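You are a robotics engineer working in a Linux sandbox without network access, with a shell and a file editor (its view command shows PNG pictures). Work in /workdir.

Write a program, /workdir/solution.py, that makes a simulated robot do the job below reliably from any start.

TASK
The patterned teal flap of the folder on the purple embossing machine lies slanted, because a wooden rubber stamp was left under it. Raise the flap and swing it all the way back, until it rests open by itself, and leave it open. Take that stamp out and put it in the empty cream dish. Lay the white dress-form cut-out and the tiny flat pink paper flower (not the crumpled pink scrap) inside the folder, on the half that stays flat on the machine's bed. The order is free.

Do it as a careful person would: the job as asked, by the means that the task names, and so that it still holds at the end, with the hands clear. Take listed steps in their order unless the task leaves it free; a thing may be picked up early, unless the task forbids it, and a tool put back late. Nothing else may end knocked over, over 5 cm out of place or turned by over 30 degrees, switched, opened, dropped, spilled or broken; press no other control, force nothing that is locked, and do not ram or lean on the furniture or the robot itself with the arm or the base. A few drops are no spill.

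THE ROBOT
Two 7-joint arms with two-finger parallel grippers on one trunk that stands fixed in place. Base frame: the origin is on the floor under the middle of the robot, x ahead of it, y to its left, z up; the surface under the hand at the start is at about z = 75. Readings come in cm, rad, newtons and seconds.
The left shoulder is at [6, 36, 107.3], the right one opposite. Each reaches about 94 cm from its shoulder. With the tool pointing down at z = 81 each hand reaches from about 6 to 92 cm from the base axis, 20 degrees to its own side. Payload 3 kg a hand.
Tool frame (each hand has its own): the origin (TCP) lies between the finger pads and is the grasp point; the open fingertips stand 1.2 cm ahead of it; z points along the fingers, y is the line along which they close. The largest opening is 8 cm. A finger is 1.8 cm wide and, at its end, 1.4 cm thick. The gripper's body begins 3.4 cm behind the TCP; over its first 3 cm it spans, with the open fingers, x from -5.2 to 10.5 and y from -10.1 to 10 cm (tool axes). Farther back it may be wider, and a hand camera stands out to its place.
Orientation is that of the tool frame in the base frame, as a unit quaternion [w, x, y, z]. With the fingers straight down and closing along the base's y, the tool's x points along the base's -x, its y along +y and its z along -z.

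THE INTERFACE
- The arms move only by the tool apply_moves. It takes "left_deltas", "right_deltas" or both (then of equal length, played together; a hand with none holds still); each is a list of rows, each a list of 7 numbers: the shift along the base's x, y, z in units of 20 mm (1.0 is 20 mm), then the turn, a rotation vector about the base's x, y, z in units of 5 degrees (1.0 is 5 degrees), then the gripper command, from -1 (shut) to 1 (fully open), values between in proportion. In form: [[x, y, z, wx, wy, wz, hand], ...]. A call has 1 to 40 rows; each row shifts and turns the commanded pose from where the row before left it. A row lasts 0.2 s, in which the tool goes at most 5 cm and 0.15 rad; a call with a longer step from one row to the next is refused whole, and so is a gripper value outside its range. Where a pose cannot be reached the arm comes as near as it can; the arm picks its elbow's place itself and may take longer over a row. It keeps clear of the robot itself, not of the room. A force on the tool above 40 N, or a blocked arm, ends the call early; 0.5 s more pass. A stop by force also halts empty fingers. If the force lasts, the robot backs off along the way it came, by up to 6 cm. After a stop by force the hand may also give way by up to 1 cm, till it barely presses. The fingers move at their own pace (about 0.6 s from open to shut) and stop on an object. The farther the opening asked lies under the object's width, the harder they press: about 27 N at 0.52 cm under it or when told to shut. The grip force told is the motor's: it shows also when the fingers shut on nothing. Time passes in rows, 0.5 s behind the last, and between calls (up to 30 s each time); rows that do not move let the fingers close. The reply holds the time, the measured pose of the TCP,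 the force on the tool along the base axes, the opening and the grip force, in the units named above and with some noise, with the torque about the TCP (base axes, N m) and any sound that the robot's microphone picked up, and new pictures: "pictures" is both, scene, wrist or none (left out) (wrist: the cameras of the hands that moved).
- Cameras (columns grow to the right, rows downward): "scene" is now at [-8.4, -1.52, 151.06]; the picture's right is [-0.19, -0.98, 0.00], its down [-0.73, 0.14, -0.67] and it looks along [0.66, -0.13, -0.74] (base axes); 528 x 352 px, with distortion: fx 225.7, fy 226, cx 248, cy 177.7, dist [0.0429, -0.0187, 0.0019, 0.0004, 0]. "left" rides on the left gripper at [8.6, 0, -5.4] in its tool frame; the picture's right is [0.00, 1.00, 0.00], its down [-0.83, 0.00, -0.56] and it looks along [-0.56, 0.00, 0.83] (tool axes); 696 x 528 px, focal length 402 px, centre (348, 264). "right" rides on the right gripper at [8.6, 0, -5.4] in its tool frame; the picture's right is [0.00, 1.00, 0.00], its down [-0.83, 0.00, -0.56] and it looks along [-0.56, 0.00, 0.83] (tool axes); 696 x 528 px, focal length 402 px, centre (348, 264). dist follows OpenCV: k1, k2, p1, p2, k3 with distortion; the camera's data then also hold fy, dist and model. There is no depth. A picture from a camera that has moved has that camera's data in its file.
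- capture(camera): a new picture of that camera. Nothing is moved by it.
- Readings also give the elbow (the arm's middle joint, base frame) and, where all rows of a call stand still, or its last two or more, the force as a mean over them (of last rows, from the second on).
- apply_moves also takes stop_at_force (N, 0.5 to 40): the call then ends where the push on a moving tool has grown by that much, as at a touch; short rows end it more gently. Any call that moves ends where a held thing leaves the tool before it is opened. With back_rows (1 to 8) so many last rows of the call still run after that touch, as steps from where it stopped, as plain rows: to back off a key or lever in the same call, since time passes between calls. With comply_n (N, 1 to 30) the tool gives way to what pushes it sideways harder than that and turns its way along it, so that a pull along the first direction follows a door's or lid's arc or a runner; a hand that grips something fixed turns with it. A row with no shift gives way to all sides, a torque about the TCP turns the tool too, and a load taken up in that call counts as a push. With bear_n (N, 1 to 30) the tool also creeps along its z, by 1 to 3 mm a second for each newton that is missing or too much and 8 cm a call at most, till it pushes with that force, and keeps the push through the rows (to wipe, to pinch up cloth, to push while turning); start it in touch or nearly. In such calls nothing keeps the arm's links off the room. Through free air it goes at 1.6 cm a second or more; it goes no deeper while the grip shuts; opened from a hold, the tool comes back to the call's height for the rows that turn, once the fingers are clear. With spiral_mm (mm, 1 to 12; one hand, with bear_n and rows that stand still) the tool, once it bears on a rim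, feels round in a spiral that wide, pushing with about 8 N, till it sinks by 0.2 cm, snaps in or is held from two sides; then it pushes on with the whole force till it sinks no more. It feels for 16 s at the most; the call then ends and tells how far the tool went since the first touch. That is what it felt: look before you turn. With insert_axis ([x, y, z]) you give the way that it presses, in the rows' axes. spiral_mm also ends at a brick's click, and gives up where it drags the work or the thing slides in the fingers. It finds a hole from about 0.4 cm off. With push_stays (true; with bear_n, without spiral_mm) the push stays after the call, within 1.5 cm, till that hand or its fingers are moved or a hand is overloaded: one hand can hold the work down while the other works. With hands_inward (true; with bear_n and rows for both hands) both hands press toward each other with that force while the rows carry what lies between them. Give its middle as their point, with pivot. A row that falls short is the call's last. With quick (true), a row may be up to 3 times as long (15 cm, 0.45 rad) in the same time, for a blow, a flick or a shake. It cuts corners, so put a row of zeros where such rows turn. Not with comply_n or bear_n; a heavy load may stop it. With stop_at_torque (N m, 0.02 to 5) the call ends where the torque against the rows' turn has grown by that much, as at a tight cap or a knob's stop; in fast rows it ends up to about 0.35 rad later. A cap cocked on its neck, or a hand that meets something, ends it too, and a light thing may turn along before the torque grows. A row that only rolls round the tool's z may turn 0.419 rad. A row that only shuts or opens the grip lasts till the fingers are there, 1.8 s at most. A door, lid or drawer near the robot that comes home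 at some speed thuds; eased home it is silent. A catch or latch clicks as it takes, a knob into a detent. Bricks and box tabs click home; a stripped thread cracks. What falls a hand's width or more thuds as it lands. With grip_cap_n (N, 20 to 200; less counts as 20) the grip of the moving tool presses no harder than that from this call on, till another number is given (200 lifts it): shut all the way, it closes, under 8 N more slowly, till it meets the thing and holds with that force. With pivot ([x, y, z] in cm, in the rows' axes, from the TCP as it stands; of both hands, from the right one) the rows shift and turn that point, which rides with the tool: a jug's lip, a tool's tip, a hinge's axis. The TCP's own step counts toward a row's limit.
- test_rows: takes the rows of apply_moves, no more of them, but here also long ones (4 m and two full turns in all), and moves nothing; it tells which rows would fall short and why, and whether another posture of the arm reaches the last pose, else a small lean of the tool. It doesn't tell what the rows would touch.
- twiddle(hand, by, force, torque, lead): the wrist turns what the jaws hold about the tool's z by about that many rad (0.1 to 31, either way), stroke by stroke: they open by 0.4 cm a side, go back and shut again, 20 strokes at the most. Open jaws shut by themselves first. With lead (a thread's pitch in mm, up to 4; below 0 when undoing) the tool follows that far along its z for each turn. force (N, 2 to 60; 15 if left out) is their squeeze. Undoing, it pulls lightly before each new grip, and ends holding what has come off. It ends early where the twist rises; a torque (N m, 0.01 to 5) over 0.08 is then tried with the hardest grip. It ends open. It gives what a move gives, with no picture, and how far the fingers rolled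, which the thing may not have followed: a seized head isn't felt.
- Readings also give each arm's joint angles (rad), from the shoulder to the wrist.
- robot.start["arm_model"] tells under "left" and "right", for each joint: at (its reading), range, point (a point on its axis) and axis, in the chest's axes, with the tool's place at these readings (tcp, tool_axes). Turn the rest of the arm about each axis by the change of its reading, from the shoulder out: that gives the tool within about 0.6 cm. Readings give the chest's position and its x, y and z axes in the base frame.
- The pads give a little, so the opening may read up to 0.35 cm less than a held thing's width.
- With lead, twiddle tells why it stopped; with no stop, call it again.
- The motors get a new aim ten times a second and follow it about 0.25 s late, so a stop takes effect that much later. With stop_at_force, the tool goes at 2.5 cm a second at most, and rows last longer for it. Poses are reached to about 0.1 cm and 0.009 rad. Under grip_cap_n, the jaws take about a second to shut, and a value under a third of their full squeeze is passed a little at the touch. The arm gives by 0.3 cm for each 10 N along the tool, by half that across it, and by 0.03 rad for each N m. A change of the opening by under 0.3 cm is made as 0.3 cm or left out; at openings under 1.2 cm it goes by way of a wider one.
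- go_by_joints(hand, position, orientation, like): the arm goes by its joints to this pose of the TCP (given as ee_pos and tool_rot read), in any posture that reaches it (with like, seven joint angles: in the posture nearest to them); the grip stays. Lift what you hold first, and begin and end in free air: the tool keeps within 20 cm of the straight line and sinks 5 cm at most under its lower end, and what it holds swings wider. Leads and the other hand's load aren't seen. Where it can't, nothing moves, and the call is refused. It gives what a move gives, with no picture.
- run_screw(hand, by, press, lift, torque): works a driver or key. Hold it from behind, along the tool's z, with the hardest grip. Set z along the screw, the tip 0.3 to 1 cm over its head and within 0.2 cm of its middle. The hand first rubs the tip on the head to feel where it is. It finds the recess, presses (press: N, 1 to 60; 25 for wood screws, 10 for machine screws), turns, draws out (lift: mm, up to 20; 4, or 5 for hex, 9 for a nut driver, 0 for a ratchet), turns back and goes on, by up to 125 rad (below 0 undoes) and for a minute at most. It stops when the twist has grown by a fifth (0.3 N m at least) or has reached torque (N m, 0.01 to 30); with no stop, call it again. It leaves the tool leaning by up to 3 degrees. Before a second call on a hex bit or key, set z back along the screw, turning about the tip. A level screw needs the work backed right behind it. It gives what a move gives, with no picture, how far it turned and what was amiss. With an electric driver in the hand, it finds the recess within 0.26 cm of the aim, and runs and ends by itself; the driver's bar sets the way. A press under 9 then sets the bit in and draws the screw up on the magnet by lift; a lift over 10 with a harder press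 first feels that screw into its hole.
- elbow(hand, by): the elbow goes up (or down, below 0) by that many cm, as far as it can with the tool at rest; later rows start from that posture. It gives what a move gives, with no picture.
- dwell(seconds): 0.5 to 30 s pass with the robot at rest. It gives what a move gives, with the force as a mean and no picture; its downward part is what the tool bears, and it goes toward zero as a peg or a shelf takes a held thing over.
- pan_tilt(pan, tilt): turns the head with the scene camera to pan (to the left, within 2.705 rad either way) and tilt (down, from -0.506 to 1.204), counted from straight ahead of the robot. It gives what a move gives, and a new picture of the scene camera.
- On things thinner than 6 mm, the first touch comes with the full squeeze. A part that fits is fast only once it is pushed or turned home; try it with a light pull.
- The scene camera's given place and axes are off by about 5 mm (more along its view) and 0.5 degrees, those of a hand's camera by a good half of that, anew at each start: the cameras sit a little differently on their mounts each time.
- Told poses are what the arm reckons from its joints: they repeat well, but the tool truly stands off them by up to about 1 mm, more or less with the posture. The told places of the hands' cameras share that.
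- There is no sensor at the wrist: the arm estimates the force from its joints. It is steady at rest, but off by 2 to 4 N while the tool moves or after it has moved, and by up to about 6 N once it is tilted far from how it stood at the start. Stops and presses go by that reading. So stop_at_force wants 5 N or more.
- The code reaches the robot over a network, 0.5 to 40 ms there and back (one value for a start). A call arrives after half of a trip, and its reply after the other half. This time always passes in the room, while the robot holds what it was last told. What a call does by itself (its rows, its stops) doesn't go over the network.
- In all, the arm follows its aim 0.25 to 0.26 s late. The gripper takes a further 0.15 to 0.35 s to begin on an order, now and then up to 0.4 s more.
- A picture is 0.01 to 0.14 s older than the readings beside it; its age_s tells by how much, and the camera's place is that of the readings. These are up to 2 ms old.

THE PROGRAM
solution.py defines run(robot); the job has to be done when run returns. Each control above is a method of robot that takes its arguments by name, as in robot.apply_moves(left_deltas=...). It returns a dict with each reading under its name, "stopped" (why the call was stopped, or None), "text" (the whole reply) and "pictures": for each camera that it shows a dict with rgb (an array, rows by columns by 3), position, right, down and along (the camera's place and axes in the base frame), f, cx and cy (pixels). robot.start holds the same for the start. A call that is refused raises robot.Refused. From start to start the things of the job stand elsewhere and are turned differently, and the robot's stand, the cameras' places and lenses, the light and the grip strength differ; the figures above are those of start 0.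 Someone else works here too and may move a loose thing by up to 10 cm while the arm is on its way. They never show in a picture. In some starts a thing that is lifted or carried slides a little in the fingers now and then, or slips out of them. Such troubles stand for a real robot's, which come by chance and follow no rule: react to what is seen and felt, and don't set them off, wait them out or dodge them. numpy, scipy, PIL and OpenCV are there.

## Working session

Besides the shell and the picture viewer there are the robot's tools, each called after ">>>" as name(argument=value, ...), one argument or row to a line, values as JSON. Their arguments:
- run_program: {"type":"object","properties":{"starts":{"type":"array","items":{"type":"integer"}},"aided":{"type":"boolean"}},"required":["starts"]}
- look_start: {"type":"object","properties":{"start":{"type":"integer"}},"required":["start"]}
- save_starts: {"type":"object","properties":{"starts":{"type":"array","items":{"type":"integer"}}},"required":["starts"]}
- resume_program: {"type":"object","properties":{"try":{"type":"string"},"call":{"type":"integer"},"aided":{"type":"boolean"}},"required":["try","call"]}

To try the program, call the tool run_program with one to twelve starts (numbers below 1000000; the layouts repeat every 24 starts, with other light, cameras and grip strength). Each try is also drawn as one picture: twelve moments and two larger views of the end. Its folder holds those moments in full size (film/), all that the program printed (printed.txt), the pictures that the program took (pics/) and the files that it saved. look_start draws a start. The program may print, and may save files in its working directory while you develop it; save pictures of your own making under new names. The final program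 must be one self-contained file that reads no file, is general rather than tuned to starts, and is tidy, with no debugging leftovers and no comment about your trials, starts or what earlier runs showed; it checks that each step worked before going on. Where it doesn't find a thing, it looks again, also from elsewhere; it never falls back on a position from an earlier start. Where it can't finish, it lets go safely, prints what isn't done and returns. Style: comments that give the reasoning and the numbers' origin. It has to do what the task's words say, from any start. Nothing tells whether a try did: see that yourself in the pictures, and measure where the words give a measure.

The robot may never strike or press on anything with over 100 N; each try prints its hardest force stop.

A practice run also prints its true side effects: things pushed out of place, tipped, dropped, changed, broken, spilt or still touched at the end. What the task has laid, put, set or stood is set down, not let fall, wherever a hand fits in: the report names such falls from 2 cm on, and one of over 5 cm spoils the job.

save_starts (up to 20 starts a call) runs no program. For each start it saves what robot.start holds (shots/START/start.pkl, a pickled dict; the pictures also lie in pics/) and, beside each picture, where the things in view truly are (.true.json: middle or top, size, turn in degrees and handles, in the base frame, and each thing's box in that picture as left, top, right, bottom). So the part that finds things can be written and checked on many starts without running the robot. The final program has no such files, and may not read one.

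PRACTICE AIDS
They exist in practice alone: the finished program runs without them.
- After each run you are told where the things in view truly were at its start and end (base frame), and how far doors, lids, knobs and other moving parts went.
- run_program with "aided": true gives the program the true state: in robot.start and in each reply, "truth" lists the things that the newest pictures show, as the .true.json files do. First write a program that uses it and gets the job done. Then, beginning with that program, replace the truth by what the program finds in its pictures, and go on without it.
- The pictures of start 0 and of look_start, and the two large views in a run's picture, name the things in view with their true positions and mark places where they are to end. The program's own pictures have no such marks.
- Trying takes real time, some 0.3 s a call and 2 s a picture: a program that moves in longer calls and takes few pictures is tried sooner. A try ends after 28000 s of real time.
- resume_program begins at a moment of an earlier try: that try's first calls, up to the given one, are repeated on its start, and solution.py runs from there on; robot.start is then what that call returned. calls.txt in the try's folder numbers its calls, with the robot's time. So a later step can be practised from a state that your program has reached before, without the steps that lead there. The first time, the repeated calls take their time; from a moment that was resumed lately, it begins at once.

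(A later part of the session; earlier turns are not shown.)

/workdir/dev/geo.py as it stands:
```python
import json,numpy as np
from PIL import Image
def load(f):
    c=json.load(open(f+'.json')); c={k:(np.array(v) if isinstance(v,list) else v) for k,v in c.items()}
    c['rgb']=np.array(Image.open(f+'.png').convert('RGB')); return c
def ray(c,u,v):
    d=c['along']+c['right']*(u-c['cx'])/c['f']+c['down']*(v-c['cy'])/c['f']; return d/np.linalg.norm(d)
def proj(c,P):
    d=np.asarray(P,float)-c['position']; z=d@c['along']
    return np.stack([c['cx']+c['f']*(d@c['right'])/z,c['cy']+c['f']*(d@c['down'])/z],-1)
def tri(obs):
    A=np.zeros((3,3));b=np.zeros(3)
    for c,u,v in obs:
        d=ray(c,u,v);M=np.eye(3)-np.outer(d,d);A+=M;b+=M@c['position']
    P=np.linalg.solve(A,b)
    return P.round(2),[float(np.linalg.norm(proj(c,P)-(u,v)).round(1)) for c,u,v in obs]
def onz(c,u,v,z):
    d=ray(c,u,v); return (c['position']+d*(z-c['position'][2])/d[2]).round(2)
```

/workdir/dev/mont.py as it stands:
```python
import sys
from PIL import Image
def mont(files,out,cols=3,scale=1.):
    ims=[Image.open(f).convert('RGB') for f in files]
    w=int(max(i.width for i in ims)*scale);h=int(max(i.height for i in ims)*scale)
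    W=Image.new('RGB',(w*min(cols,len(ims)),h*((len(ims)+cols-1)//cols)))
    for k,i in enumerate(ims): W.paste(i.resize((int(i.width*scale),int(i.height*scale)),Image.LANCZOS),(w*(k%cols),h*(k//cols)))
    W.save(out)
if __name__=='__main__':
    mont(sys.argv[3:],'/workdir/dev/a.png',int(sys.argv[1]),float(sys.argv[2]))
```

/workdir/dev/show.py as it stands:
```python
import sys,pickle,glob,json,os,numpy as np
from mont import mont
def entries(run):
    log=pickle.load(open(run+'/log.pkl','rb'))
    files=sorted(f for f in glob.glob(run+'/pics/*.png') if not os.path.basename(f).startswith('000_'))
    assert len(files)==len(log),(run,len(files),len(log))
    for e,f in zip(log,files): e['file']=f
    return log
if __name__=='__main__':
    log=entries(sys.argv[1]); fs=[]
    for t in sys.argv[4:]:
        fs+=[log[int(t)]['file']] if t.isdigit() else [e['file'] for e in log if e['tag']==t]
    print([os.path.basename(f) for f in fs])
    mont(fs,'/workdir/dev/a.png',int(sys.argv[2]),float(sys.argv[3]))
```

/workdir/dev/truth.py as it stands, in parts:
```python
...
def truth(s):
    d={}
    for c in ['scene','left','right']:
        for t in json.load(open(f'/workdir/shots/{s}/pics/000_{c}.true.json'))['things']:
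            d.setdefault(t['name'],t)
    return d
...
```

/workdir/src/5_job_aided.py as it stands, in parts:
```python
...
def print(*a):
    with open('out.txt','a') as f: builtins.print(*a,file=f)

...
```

View /workdir/dev/a.png

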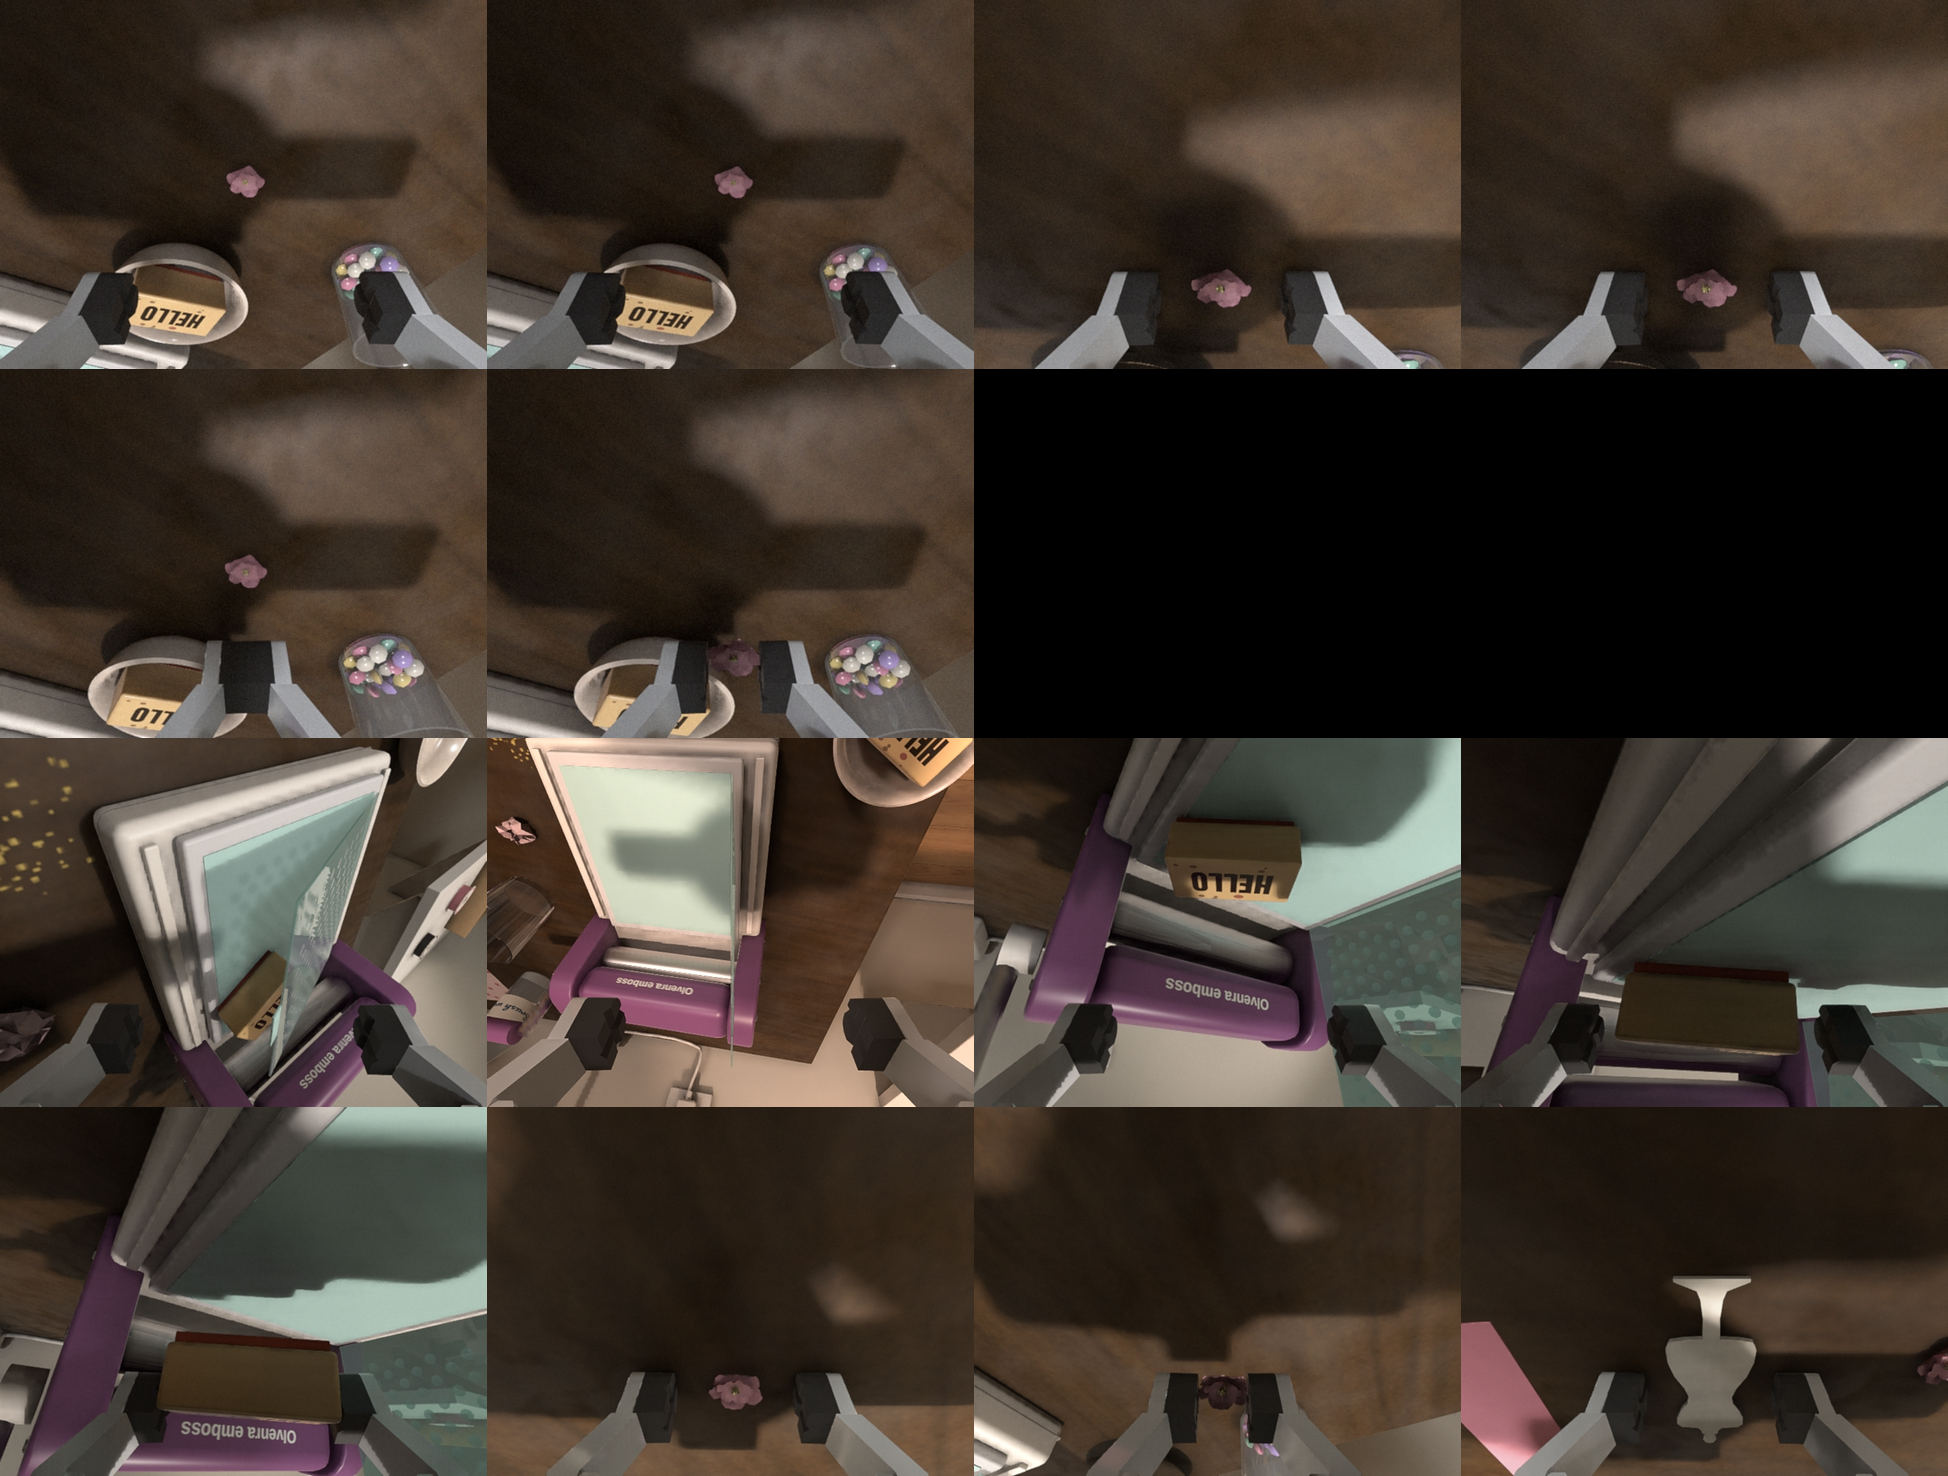

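```bash
cd /workdir/dev; cat > data.py <<'E'
import pickle,glob,json,numpy as np
from PIL import Image
from show import entries
def all_entries(pattern='/workdir/runs/00[78]_start*'):
    out=[]
    for run in sorted(glob.glob(pattern)):
        known={}
        for e in entries(run):
            for t in e['truth'] or []: known[t['name']]=t
            e['known']=dict(known); e['seen']={t['name']:t for t in e['truth'] or []}; e['run']=run.split('/')[-1]
            out.append(e)
    return out
def picture(e): return dict(e['pic'],rgb=np.array(Image.open(e['file']).convert('RGB')))
def start_entries(starts=range(24)):
    from truth import truth
    out=[]
    for s in starts:
        st=pickle.load(open(f'/workdir/shots/{s}/start.pkl','rb'))
        for c in ('left','right'):
            p=dict(st['pictures'][c]); p.pop('rgb')
            seen={t['name']:t for t in json.load(open(f'/workdir/shots/{s}/pics/000_{c}.true.json'))['things']}
            out.append(dict(tag='start',cam=c,pic=p,file=f'/workdir/shots/{s}/pics/000_{c}.png',known=truth(s),seen=seen,width=8.,run=f'shot{s}',rgb=st['pictures'][c]['rgb']))
    return out
_p=picture
def picture(e): return dict(e['pic'],rgb=e['rgb']) if 'rgb' in e else _p(e)
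E
python3 - <<'E'
from data import *
from geo import proj
import cv2
import matplotlib
E
python3 - <<'E'
from data import *
from geo import proj
import cv2,collections
E=start_entries()
print({tuple(sorted(e['pic'])) for e in E}, sorted({round(e['pic']['f']) for e in E}))
E+=[e for e in all_entries() if not e['tag'].startswith(('down','put','lifted','over','flap'))]
S=collections.defaultdict(list)
for e in E:
    p=picture(e); im=cv2.GaussianBlur(p['rgb'].astype(np.float32),(0,0),1.2); k=e['known']
    if 'embossing folder lid' not in k: continue
    H=np.array(k['embossing folder lid']['pivot']); H[2]=0; th=k['embossing folder lid']['now']
    sh=np.median(np.concatenate([im[480:510,45:75].reshape(-1,3),im[480:510,620:650].reshape(-1,3)]),0)
    pts={'platform':H+[-9.3,-7,77.2],'table':H+[-14,-12,75],'table2':H+[-29,-4,75],'strip':H+[-20.6,-17.6,75],'scrap':H+[-.7,-22.9,76.5],'purple':H+[11,-8,87],'lever':H+[-15,-26.6,81],'base':H+[-6.8,-11,78.9],'floor':H+[-15,19,75]}
    t=np.radians(th); pts['flap']=H+[-5,-8*np.cos(t),79+8*np.sin(t)]
    for n,m,d in (('form','chipboard dress form',[-1,0,.1]),('flower','paper flower',[.45,.2,.1]),('dish','bead dish',[3.3,0,.9]),('stamp','rubber stamp',[-1.3,0,1.3])):
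        if m in e['seen'] and (n!='stamp' or (th>90 and e['seen'][m]['yaw']==-90)): pts[n]=np.array(e['seen'][m]['centre'])+d
    if 'stamp' in pts: pts['stampside']=pts['stamp']+[-.3,0,-1]
    for n,P in pts.items():
        u,v=proj(p,P)
        if (P-p['position'])@p['along']>0 and 3<u<692 and 3<v<524 and (v<365 or 215<u<480):
            c=im[int(v),int(u)]+3; s=sh+3
            S[n].append([np.log(c[0]/c[1]),np.log(c[2]/c[1]),np.log(s[0]/s[1]),np.log(s[2]/s[1]),c[1]])
    S['shank'].append([np.log(s[0]/s[1]),np.log(s[2]/s[1]),0,0,s[1]])
for n,a in S.items():
    a=np.array(a); q=lambda x:np.percentile(x,[3,20,50,80,97]).round(2)
    print('%-9s'%n,len(a),'rg',q(a[:,0]),'bg',q(a[:,1]),'| wb rg',q(a[:,0]-a[:,2]),'bg',q(a[:,1]-a[:,3]),'G',q(a[:,4]).astype(int))
E
```

```text
{('age_s', 'along', 'cx', 'cy', 'down', 'f', 'position', 'right')} [402]
platform  189 rg [0.01 0.03 0.06 0.09 0.17] bg [-0.15 -0.09 -0.05 -0.03  0.03] | wb rg [-0.02  0.    0.03  0.04  0.06] bg [-0.08 -0.05 -0.03  0.01  0.03] G [ 70  91 113 150 212]
table     171 rg [0.17 0.21 0.24 0.29 0.38] bg [-0.4  -0.34 -0.3  -0.23 -0.15] | wb rg [0.13 0.18 0.22 0.25 0.29] bg [-0.36 -0.32 -0.26 -0.21 -0.12] G [18 21 29 56 76]
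table2    129 rg [0.09 0.14 0.2  0.25 0.4 ] bg [-0.41 -0.27 -0.19 -0.11 -0.07] | wb rg [0.1  0.12 0.17 0.21 0.25] bg [-0.28 -0.22 -0.17 -0.09 -0.06] G [ 24  42  59  77 113]
scrap     121 rg [-0.    0.13  0.18  0.21  0.29] bg [-0.13 -0.03  0.    0.03  0.09] | wb rg [-0.01  0.09  0.15  0.18  0.2 ] bg [-0.04 -0.    0.04  0.07  0.09] G [ 25  75 106 145 208]
base      182 rg [-0.21 -0.19 -0.13 -0.1  -0.02] bg [-0.15 -0.1  -0.07 -0.02  0.04] | wb rg [-0.21 -0.2  -0.17 -0.15 -0.12] bg [-0.09 -0.06 -0.03  0.01  0.03] G [ 67  79 104 143 190]
floor     152 rg [0.13 0.23 0.29 0.32 0.4 ] bg [-0.52 -0.37 -0.33 -0.27 -0.09] | wb rg [0.07 0.21 0.27 0.29 0.33] bg [-0.46 -0.34 -0.3  -0.21 -0.08] G [ 29  39  80  97 112]
flap      144 rg [-0.22 -0.18 -0.15 -0.1   0.02] bg [-0.12 -0.08 -0.04 -0.02  0.03] | wb rg [-0.35 -0.2  -0.18 -0.15 -0.11] bg [-0.07 -0.03 -0.01  0.02  0.04] G [ 84 116 147 175 202]
form      149 rg [-0.02  0.01  0.05  0.08  0.16] bg [-0.16 -0.1  -0.06 -0.04  0.01] | wb rg [-0.06 -0.01  0.02  0.04  0.05] bg [-0.09 -0.06 -0.03  0.    0.02] G [ 70 105 139 211 256]
flower    149 rg [0.14 0.23 0.29 0.34 0.41] bg [-0.11  0.    0.03  0.06  0.08] | wb rg [0.04 0.21 0.26 0.29 0.32] bg [-0.02  0.04  0.06  0.09  0.13] G [ 53  95 144 177 209]
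dish      152 rg [0.02 0.07 0.1  0.14 0.25] bg [-0.37 -0.13 -0.08 -0.07 -0.02] | wb rg [-0.1   0.05  0.07  0.09  0.12] bg [-0.21 -0.09 -0.06 -0.03  0.01] G [ 76 105 151 184 219]
shank     215 rg [-0.03 -0.    0.03  0.07  0.17] bg [-0.16 -0.07 -0.03  0.01  0.04] | wb rg [-0.03 -0.    0.03  0.07  0.17] bg [-0.16 -0.07 -0.03  0.01  0.04] G [ 65  76  93 108 181]
strip     148 rg [0.33 0.42 0.46 0.49 0.58] bg [-0.02  0.03  0.05  0.08  0.15] | wb rg [0.27 0.39 0.43 0.46 0.48] bg [0.03 0.06 0.09 0.12 0.14] G [ 49  58  79 124 185]
purple    93 rg [0.03 0.39 0.43 0.47 0.55] bg [0.1  0.31 0.36 0.4  0.45] | wb rg [-0.03  0.35  0.39  0.42  0.45] bg [0.18 0.35 0.4  0.43 0.45] G [ 68  79  90 108 131]
lever     73 rg [0.22 0.27 0.31 0.33 0.37] bg [-1.16 -1.13 -1.08 -0.99 -0.82] | wb rg [0.18 0.26 0.29 0.31 0.33] bg [-1.15 -1.09 -1.05 -1.01 -0.77] G [109 129 152 188 204]
stamp     35 rg [0.02 0.12 0.16 0.19 0.24] bg [-0.35 -0.33 -0.31 -0.25 -0.19] | wb rg [-0.01  0.11  0.14  0.16  0.19] bg [-0.34 -0.31 -0.29 -0.21 -0.18] G [ 67 106 169 197 251]
stampside 36 rg [0.09 0.14 0.17 0.22 0.26] bg [-0.44 -0.39 -0.35 -0.28 -0.24] | wb rg [0.1  0.12 0.16 0.21 0.24] bg [-0.42 -0.36 -0.31 -0.27 -0.24] G [ 46  65  86 119 136]Traceback (most recent call last):
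  File "<stdin>", line 4, in <module>
ModuleNotFoundError: No module named 'matplotlib'
```

```bash
cd /workdir; ls; ls src dev runs; cat src/1_head.py src/2_arms.py
```

```text
dev
pics
runs
shots
solution.py
src
start0
dev:
a.png
b.png
base.py
data.py
geo.py
m_left0.png
m_left1.png
m_left2.png
m_left3.png
m_right0.png
m_right1.png
m_right2.png
m_right3.png
mont.py
plantest.py
show.py
truth.py

runs:
003_start0
004_start0
005_start13
005_start22
006_start13
006_start46
007_start7
008_start1
008_start14
008_start17
008_start22
008_start3
008_start8

src:
1_head.py
2_arms.py
3_truth.py
4_plan.py
5_job_aided.py
"""Open the embossing folder, put the stamp in the dish, lay the dress form and the flower inside.

The flap's hinge has enough friction to hold it near upright, and fully open the flap can overhang
the dish. So the flap is first stood upright, then the stamp is moved, then the flap is eased down
to its stop, and last the two paper things are laid on the flat half.

Lengths are in cm, angles in degrees. A hand's pose is [x, y, z, yaw, tilt_x, tilt_y]: fingers
down and closing along y, turned by yaw about the vertical, then tilted by that rotation vector.
"""
import itertools
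from dataclasses import dataclass, replace

import cv2
import numpy as np
from scipy import ndimage, optimize
from scipy.spatial.transform import Rotation

HANDS = ("right", "left")
UP = np.array([0.0, 0.0, 1.0])

# The arm, from robot.start["arm_model"]: upper arm and forearm span 71.9 cm at most (1 cm is
# kept in reserve); the wrist lies 20.7 cm behind the TCP and 8.8 cm off the tool's axis.
ARM_SPAN, WRIST_BACK, WRIST_OFF = 70.9, 20.7, 8.8
TIP = 1.2                       # the fingertips stand this far ahead of the TCP
OPEN = 8.0                      # largest opening
TOUCH = 6.0                     # N; just over the error of the force reading

# Sizes of the things, measured by triangulation in the hand cameras' pictures.
TABLE = 75.0
BED = TABLE + 3.9               # top of the folder's flat half
HINGE = BED + 0.1
FLAP_HALF, FLAP_WIDTH = 7.75, 13.0      # half its length along the hinge; hinge to free edge
FLAP_UPRIGHT, FLAP_OPEN = 100.0, 150.0  # friction holds it from 76 to 104; its stop is at 150
DISH_RADIUS, DISH_RIM = 4.5, TABLE + 3.1
STAMP_SIZE = (5.8, 3.2, 2.6)
# The machine as boxes (along the hinge, across it to the left, height) from the hinge's middle.
MACHINE_BOXES = (
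    ((-10.0, 32.5), (-16.2, 3.0), (TABLE, TABLE + 2.6)),    # platform
    ((-8.8, 9.0), (-14.2, 1.0), (TABLE, BED)),              # bed with the flat half
    ((8.3, 17.0), (-16.8, 3.6), (TABLE, TABLE + 12.7)),     # roller housing
    ((10.5, 14.5), (-25.0, -16.8), (TABLE + 7, TABLE + 17)),  # crank
)


class GiveUp(Exception):
    """A step cannot be done; the message says which."""


def turn_z(angle):
    c, s = np.cos(np.radians(angle)), np.sin(np.radians(angle))
    return np.array([[c, -s, 0.0], [s, c, 0.0], [0.0, 0.0, 1.0]])


def wrap(angle, period=360.0):
    return (angle + period / 2) % period - period / 2


def make_pose(point, yaw=0.0, lean=0.0, side=0.0):
    """A pose whose fingers lean away from the hand's camera by `lean`, and toward the tool's y by `side`."""
    return np.array([*point, yaw, *(turn_z(yaw) @ [side, -lean, 0.0])[:2]])


def axes_of(pose):
    tilt = Rotation.from_rotvec([pose[4], pose[5], 0.0], degrees=True).as_matrix()
    return tilt @ turn_z(pose[3]) @ np.diag([-1.0, 1.0, -1.0])


def shifted(pose, shift):
    return pose + np.array([*shift, 0.0, 0.0, 0.0])


def at_height(pose, z):
    return shifted(pose, (0.0, 0.0, z - pose[2]))


def steps_along(path, step, turn):
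    """The poses of a path, cut into steps of at most `step` cm and `turn` degrees."""
    poses = [path[0]]
    for a, b in zip(path, path[1:]):
        angle = abs(b[3] - a[3]) + np.linalg.norm(b[4:] - a[4:])
        n = max(1, int(np.ceil(max(np.linalg.norm(b[:3] - a[:3]) / step, angle / turn))))
        poses += [a + (b - a) * k / n for k in range(1, n + 1)]
    return poses


@dataclass
class Machine:
    """Where the middle of the hinge is, which way it runs, and how far the flap is open."""
    x: float
    y: float
    yaw: float
    flap: float

    def to_base(self, points):
        return np.asarray(points, float) @ turn_z(self.yaw).T + [self.x, self.y, 0.0]

    def to_local(self, points):
        return (np.asarray(points, float) - [self.x, self.y, 0.0]) @ turn_z(self.yaw)

    def on_flap(self, along, radius, angle=None):
        angle = np.radians(self.flap if angle is None else angle)
        return self.to_base([along, -radius * np.cos(angle), HINGE + radius * np.sin(angle)])


@dataclass
class Thing:
    """A loose thing: the middle of its foot, the heading of its length, and its size as it lies."""
    name: str
    foot: np.ndarray
    yaw: float
    size: tuple


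# ---------------------------------------------------------------- moving the arms

class Arms:
    """Moves the hands through poses and keeps the newest readings."""

    def __init__(self, robot):
        self.robot = robot
        self.readings = robot.start
        self.opening = {hand: OPEN for hand in HANDS}
        chest = np.array(robot.start["chest position"])
        self.shoulder = {hand: chest + robot.start["arm_model"][hand]["point"][0] for hand in HANDS}

    def pose(self, hand):
        w, x, y, z = self.readings[hand + "_tool_rot"]
        return self.pose_with(hand, self.readings[hand + "_ee_pos"], Rotation.from_quat([x, y, z, w]).as_matrix())

    def pose_with(self, hand, point, axes):
        tilt = Rotation.align_vectors([axes[:, 2]], [-UP])[0]
        closing = tilt.inv().apply(axes[:, 1])
        yaw = self.unwound(hand, np.degrees(np.arctan2(-closing[0], closing[1])))
        return np.array([*point, yaw, *tilt.as_rotvec(degrees=True)[:2]])

    def width(self, hand):
        return self.readings[hand + "_grip_width"]

    @staticmethod
    def unwound(hand, yaw):
        """The last joint turns from -209 to 119 degrees, mirrored between the arms: this is yaw
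        counted the way round that the joint can go."""
        middle = 70.0 if hand == "right" else -70.0
        return middle + wrap(yaw - middle)

    def wrist(self, hand, pose):
        along = axes_of(pose)[:, 2]
        behind = pose[:3] - WRIST_BACK * along
        out = behind - self.shoulder[hand]
        out -= (out @ along) * along
        return behind - WRIST_OFF * out / np.linalg.norm(out)

    def reaches(self, hand, pose):
        arm = self.wrist(hand, pose) - self.shoulder[hand]
        twist = (pose[3] - np.degrees(np.arctan2(arm[1], arm[0]))) * (1 if hand == "right" else -1)
        return 30.0 < np.linalg.norm(arm) < ARM_SPAN and -95.0 < twist < 185.0

    def move(self, hand, path, step=3.0, **options):
        """Goes through the poses at `step` cm a row. Returns why it stopped early, or None."""
        poses = steps_along([self.pose(hand), *path], step, turn=7.0)
        rows = []
        for a, b in zip(poses, poses[1:]):
            turn = Rotation.from_matrix(axes_of(b) @ axes_of(a).T).as_rotvec(degrees=True)
            rows.append([*(b[:3] - a[:3]) / 2.0, *turn / 5.0])
        for first in range(0, len(rows), 40):
            if self._send(hand, rows[first:first + 40], **options):
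                break
        return self.readings["stopped"]

    def grip(self, hand, opening, **options):
        self.opening[hand] = float(np.clip(opening, 0.0, OPEN))
        self._send(hand, [[0.0] * 6] * 3, **options)

    def _send(self, hand, rows, **options):
        command = self.opening[hand] / 4.0 - 1.0
        rows = [[float(v) for v in row] + [command] for row in rows]
        self.readings = self.robot.apply_moves(**{hand + "_deltas": rows}, **options)
        return self.readings["stopped"]


# ---------------------------------------------------------------- keeping clear

def box_skin(x, y, z, spacing=0.8):
    """Points on the faces of a box."""
    ticks = [np.linspace(low, high, int(np.ceil((high - low) / spacing)) + 1) for low, high in (x, y, z)]
    grid = np.stack(np.meshgrid(*ticks, indexing="ij"), -1)
    skin = np.ones(grid.shape[:3], bool)
    skin[1:-1, 1:-1, 1:-1] = False
    return grid[skin]


def box_distance(points, box):
    low, high = np.array(box).T
    over = np.maximum(low - points, points - high)
    return np.linalg.norm(np.maximum(over, 0.0), axis=-1) + np.minimum(over.max(-1), 0.0)


def finger_boxes(opening):
    """Pad and shank of each finger, in the tool's axes."""
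    parts = (((0.0, 1.4), (-0.9, TIP)), ((0.4, 2.6), (-3.4, -0.9)))
    return [((-0.95, 0.95), tuple(sorted(side * (opening / 2 + y) for y in ys)), z)
            for side in (-1, 1) for ys, z in parts]


# The gripper in its own axes, within the given bounds, as the other hand's camera shows it.
GRIPPER = np.vstack([box_skin(*box) for box in (
    ((-2.2, 2.2), (-10.1, 10.1), (-6.0, -3.4)),     # body, slim near the fingers
    ((-3.1, 3.1), (-10.3, 10.3), (-10.5, -6.0)),
    ((-4.5, 4.5), (-4.5, 4.5), (-17.0, -10.5)),     # flange
    ((-5.2, -2.8), (-1.6, 1.6), (-8.3, -3.4)),      # box on its back
    ((7.0, 10.6), (-1.6, 1.6), (-8.0, -3.4)),       # camera
    ((3.1, 7.0), (-1.0, 1.0), (-9.5, -5.5)),        # camera bracket
)])
WRIST_RADIUS = 7.0


class Room:
    """What a hand has to keep clear of: table, machine, flap, dish and whatever else stands about."""

    def __init__(self, arms):
        self.arms = arms
        self.machine = None
        self.dish = None
        self.posts = np.zeros((0, 4))       # upright cylinders: x, y, radius, top

    def distance(self, points, machine, skip=()):
        local = machine.to_local(points)
        gaps = [box_distance(local, box) for box in MACHINE_BOXES[2 if "support" in skip else 0:]]
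        if "support" not in skip:
            gaps.append(points[:, 2] - TABLE)
        if "flap" not in skip:
            c, s = np.cos(np.radians(machine.flap)), np.sin(np.radians(machine.flap))
            in_flap = (local - HINGE * UP) @ np.array([[1, 0, 0], [0, -c, s], [0, s, c]]).T
            gaps.append(box_distance(in_flap, ((-FLAP_HALF, FLAP_HALF), (0, FLAP_WIDTH), (-0.1, 0.1))))
            gaps.append(box_distance(in_flap, ((-1.7, 1.7), (0, FLAP_WIDTH + 0.9), (-0.1, 0.2))))
        posts = list(self.posts)
        if self.dish is not None and "dish" not in skip:
            posts.append((*self.dish, DISH_RADIUS, DISH_RIM))
        for x, y, radius, top in posts:
            out, over = np.hypot(points[:, 0] - x, points[:, 1] - y) - radius, points[:, 2] - top
            gaps.append(np.hypot(np.maximum(out, 0), np.maximum(over, 0)) + np.minimum(np.maximum(out, over), 0))
        return np.min(gaps, axis=0)

    def clearance(self, hand, path, opening, load=None, touch=(), machine=None, enough=0.0):
        """The least gap between hand and room along the path (-inf if out of reach). `load` holds
        points of a carried thing in the tool's axes; `touch` names what fingers and load may meet.
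        It ends early once the gap is under `enough`."""
        machine = machine or self.machine
        poses = steps_along(path, step=2.0, turn=10.0)
        if not all(self.arms.reaches(hand, pose) for pose in poses):
            return -np.inf
        fingers = np.vstack([box_skin(*box) for box in finger_boxes(opening)] + ([] if load is None else [load]))
        least = np.inf
        for pose in poses[::-1]:
            axes = axes_of(pose)
            least = min(least,
                        self.distance(GRIPPER @ axes.T + pose[:3], machine).min(),
                        self.distance(fingers @ axes.T + pose[:3], machine, touch).min(),
                        self.distance(self.arms.wrist(hand, pose)[None], machine)[0] - WRIST_RADIUS)
            if least < enough:
                break
        return least


def best_option(options, clearance, wanted=1.5, least=0.7):
    """The best of (cost, option) pairs, where each cm of clearance missing to `wanted` costs 40.
    `least` covers the error of what is seen and the spacing of the hand's points."""
    best, best_cost = None, np.inf
    for cost, option in sorted(options, key=lambda pair: pair[0]):
        if cost >= best_cost:
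            break
        gap = clearance(option, least)
        if gap >= least and cost + 40 * max(0.0, wanted - gap) < best_cost:
            best, best_cost = option, cost + 40 * max(0.0, wanted - gap)
    return best
```

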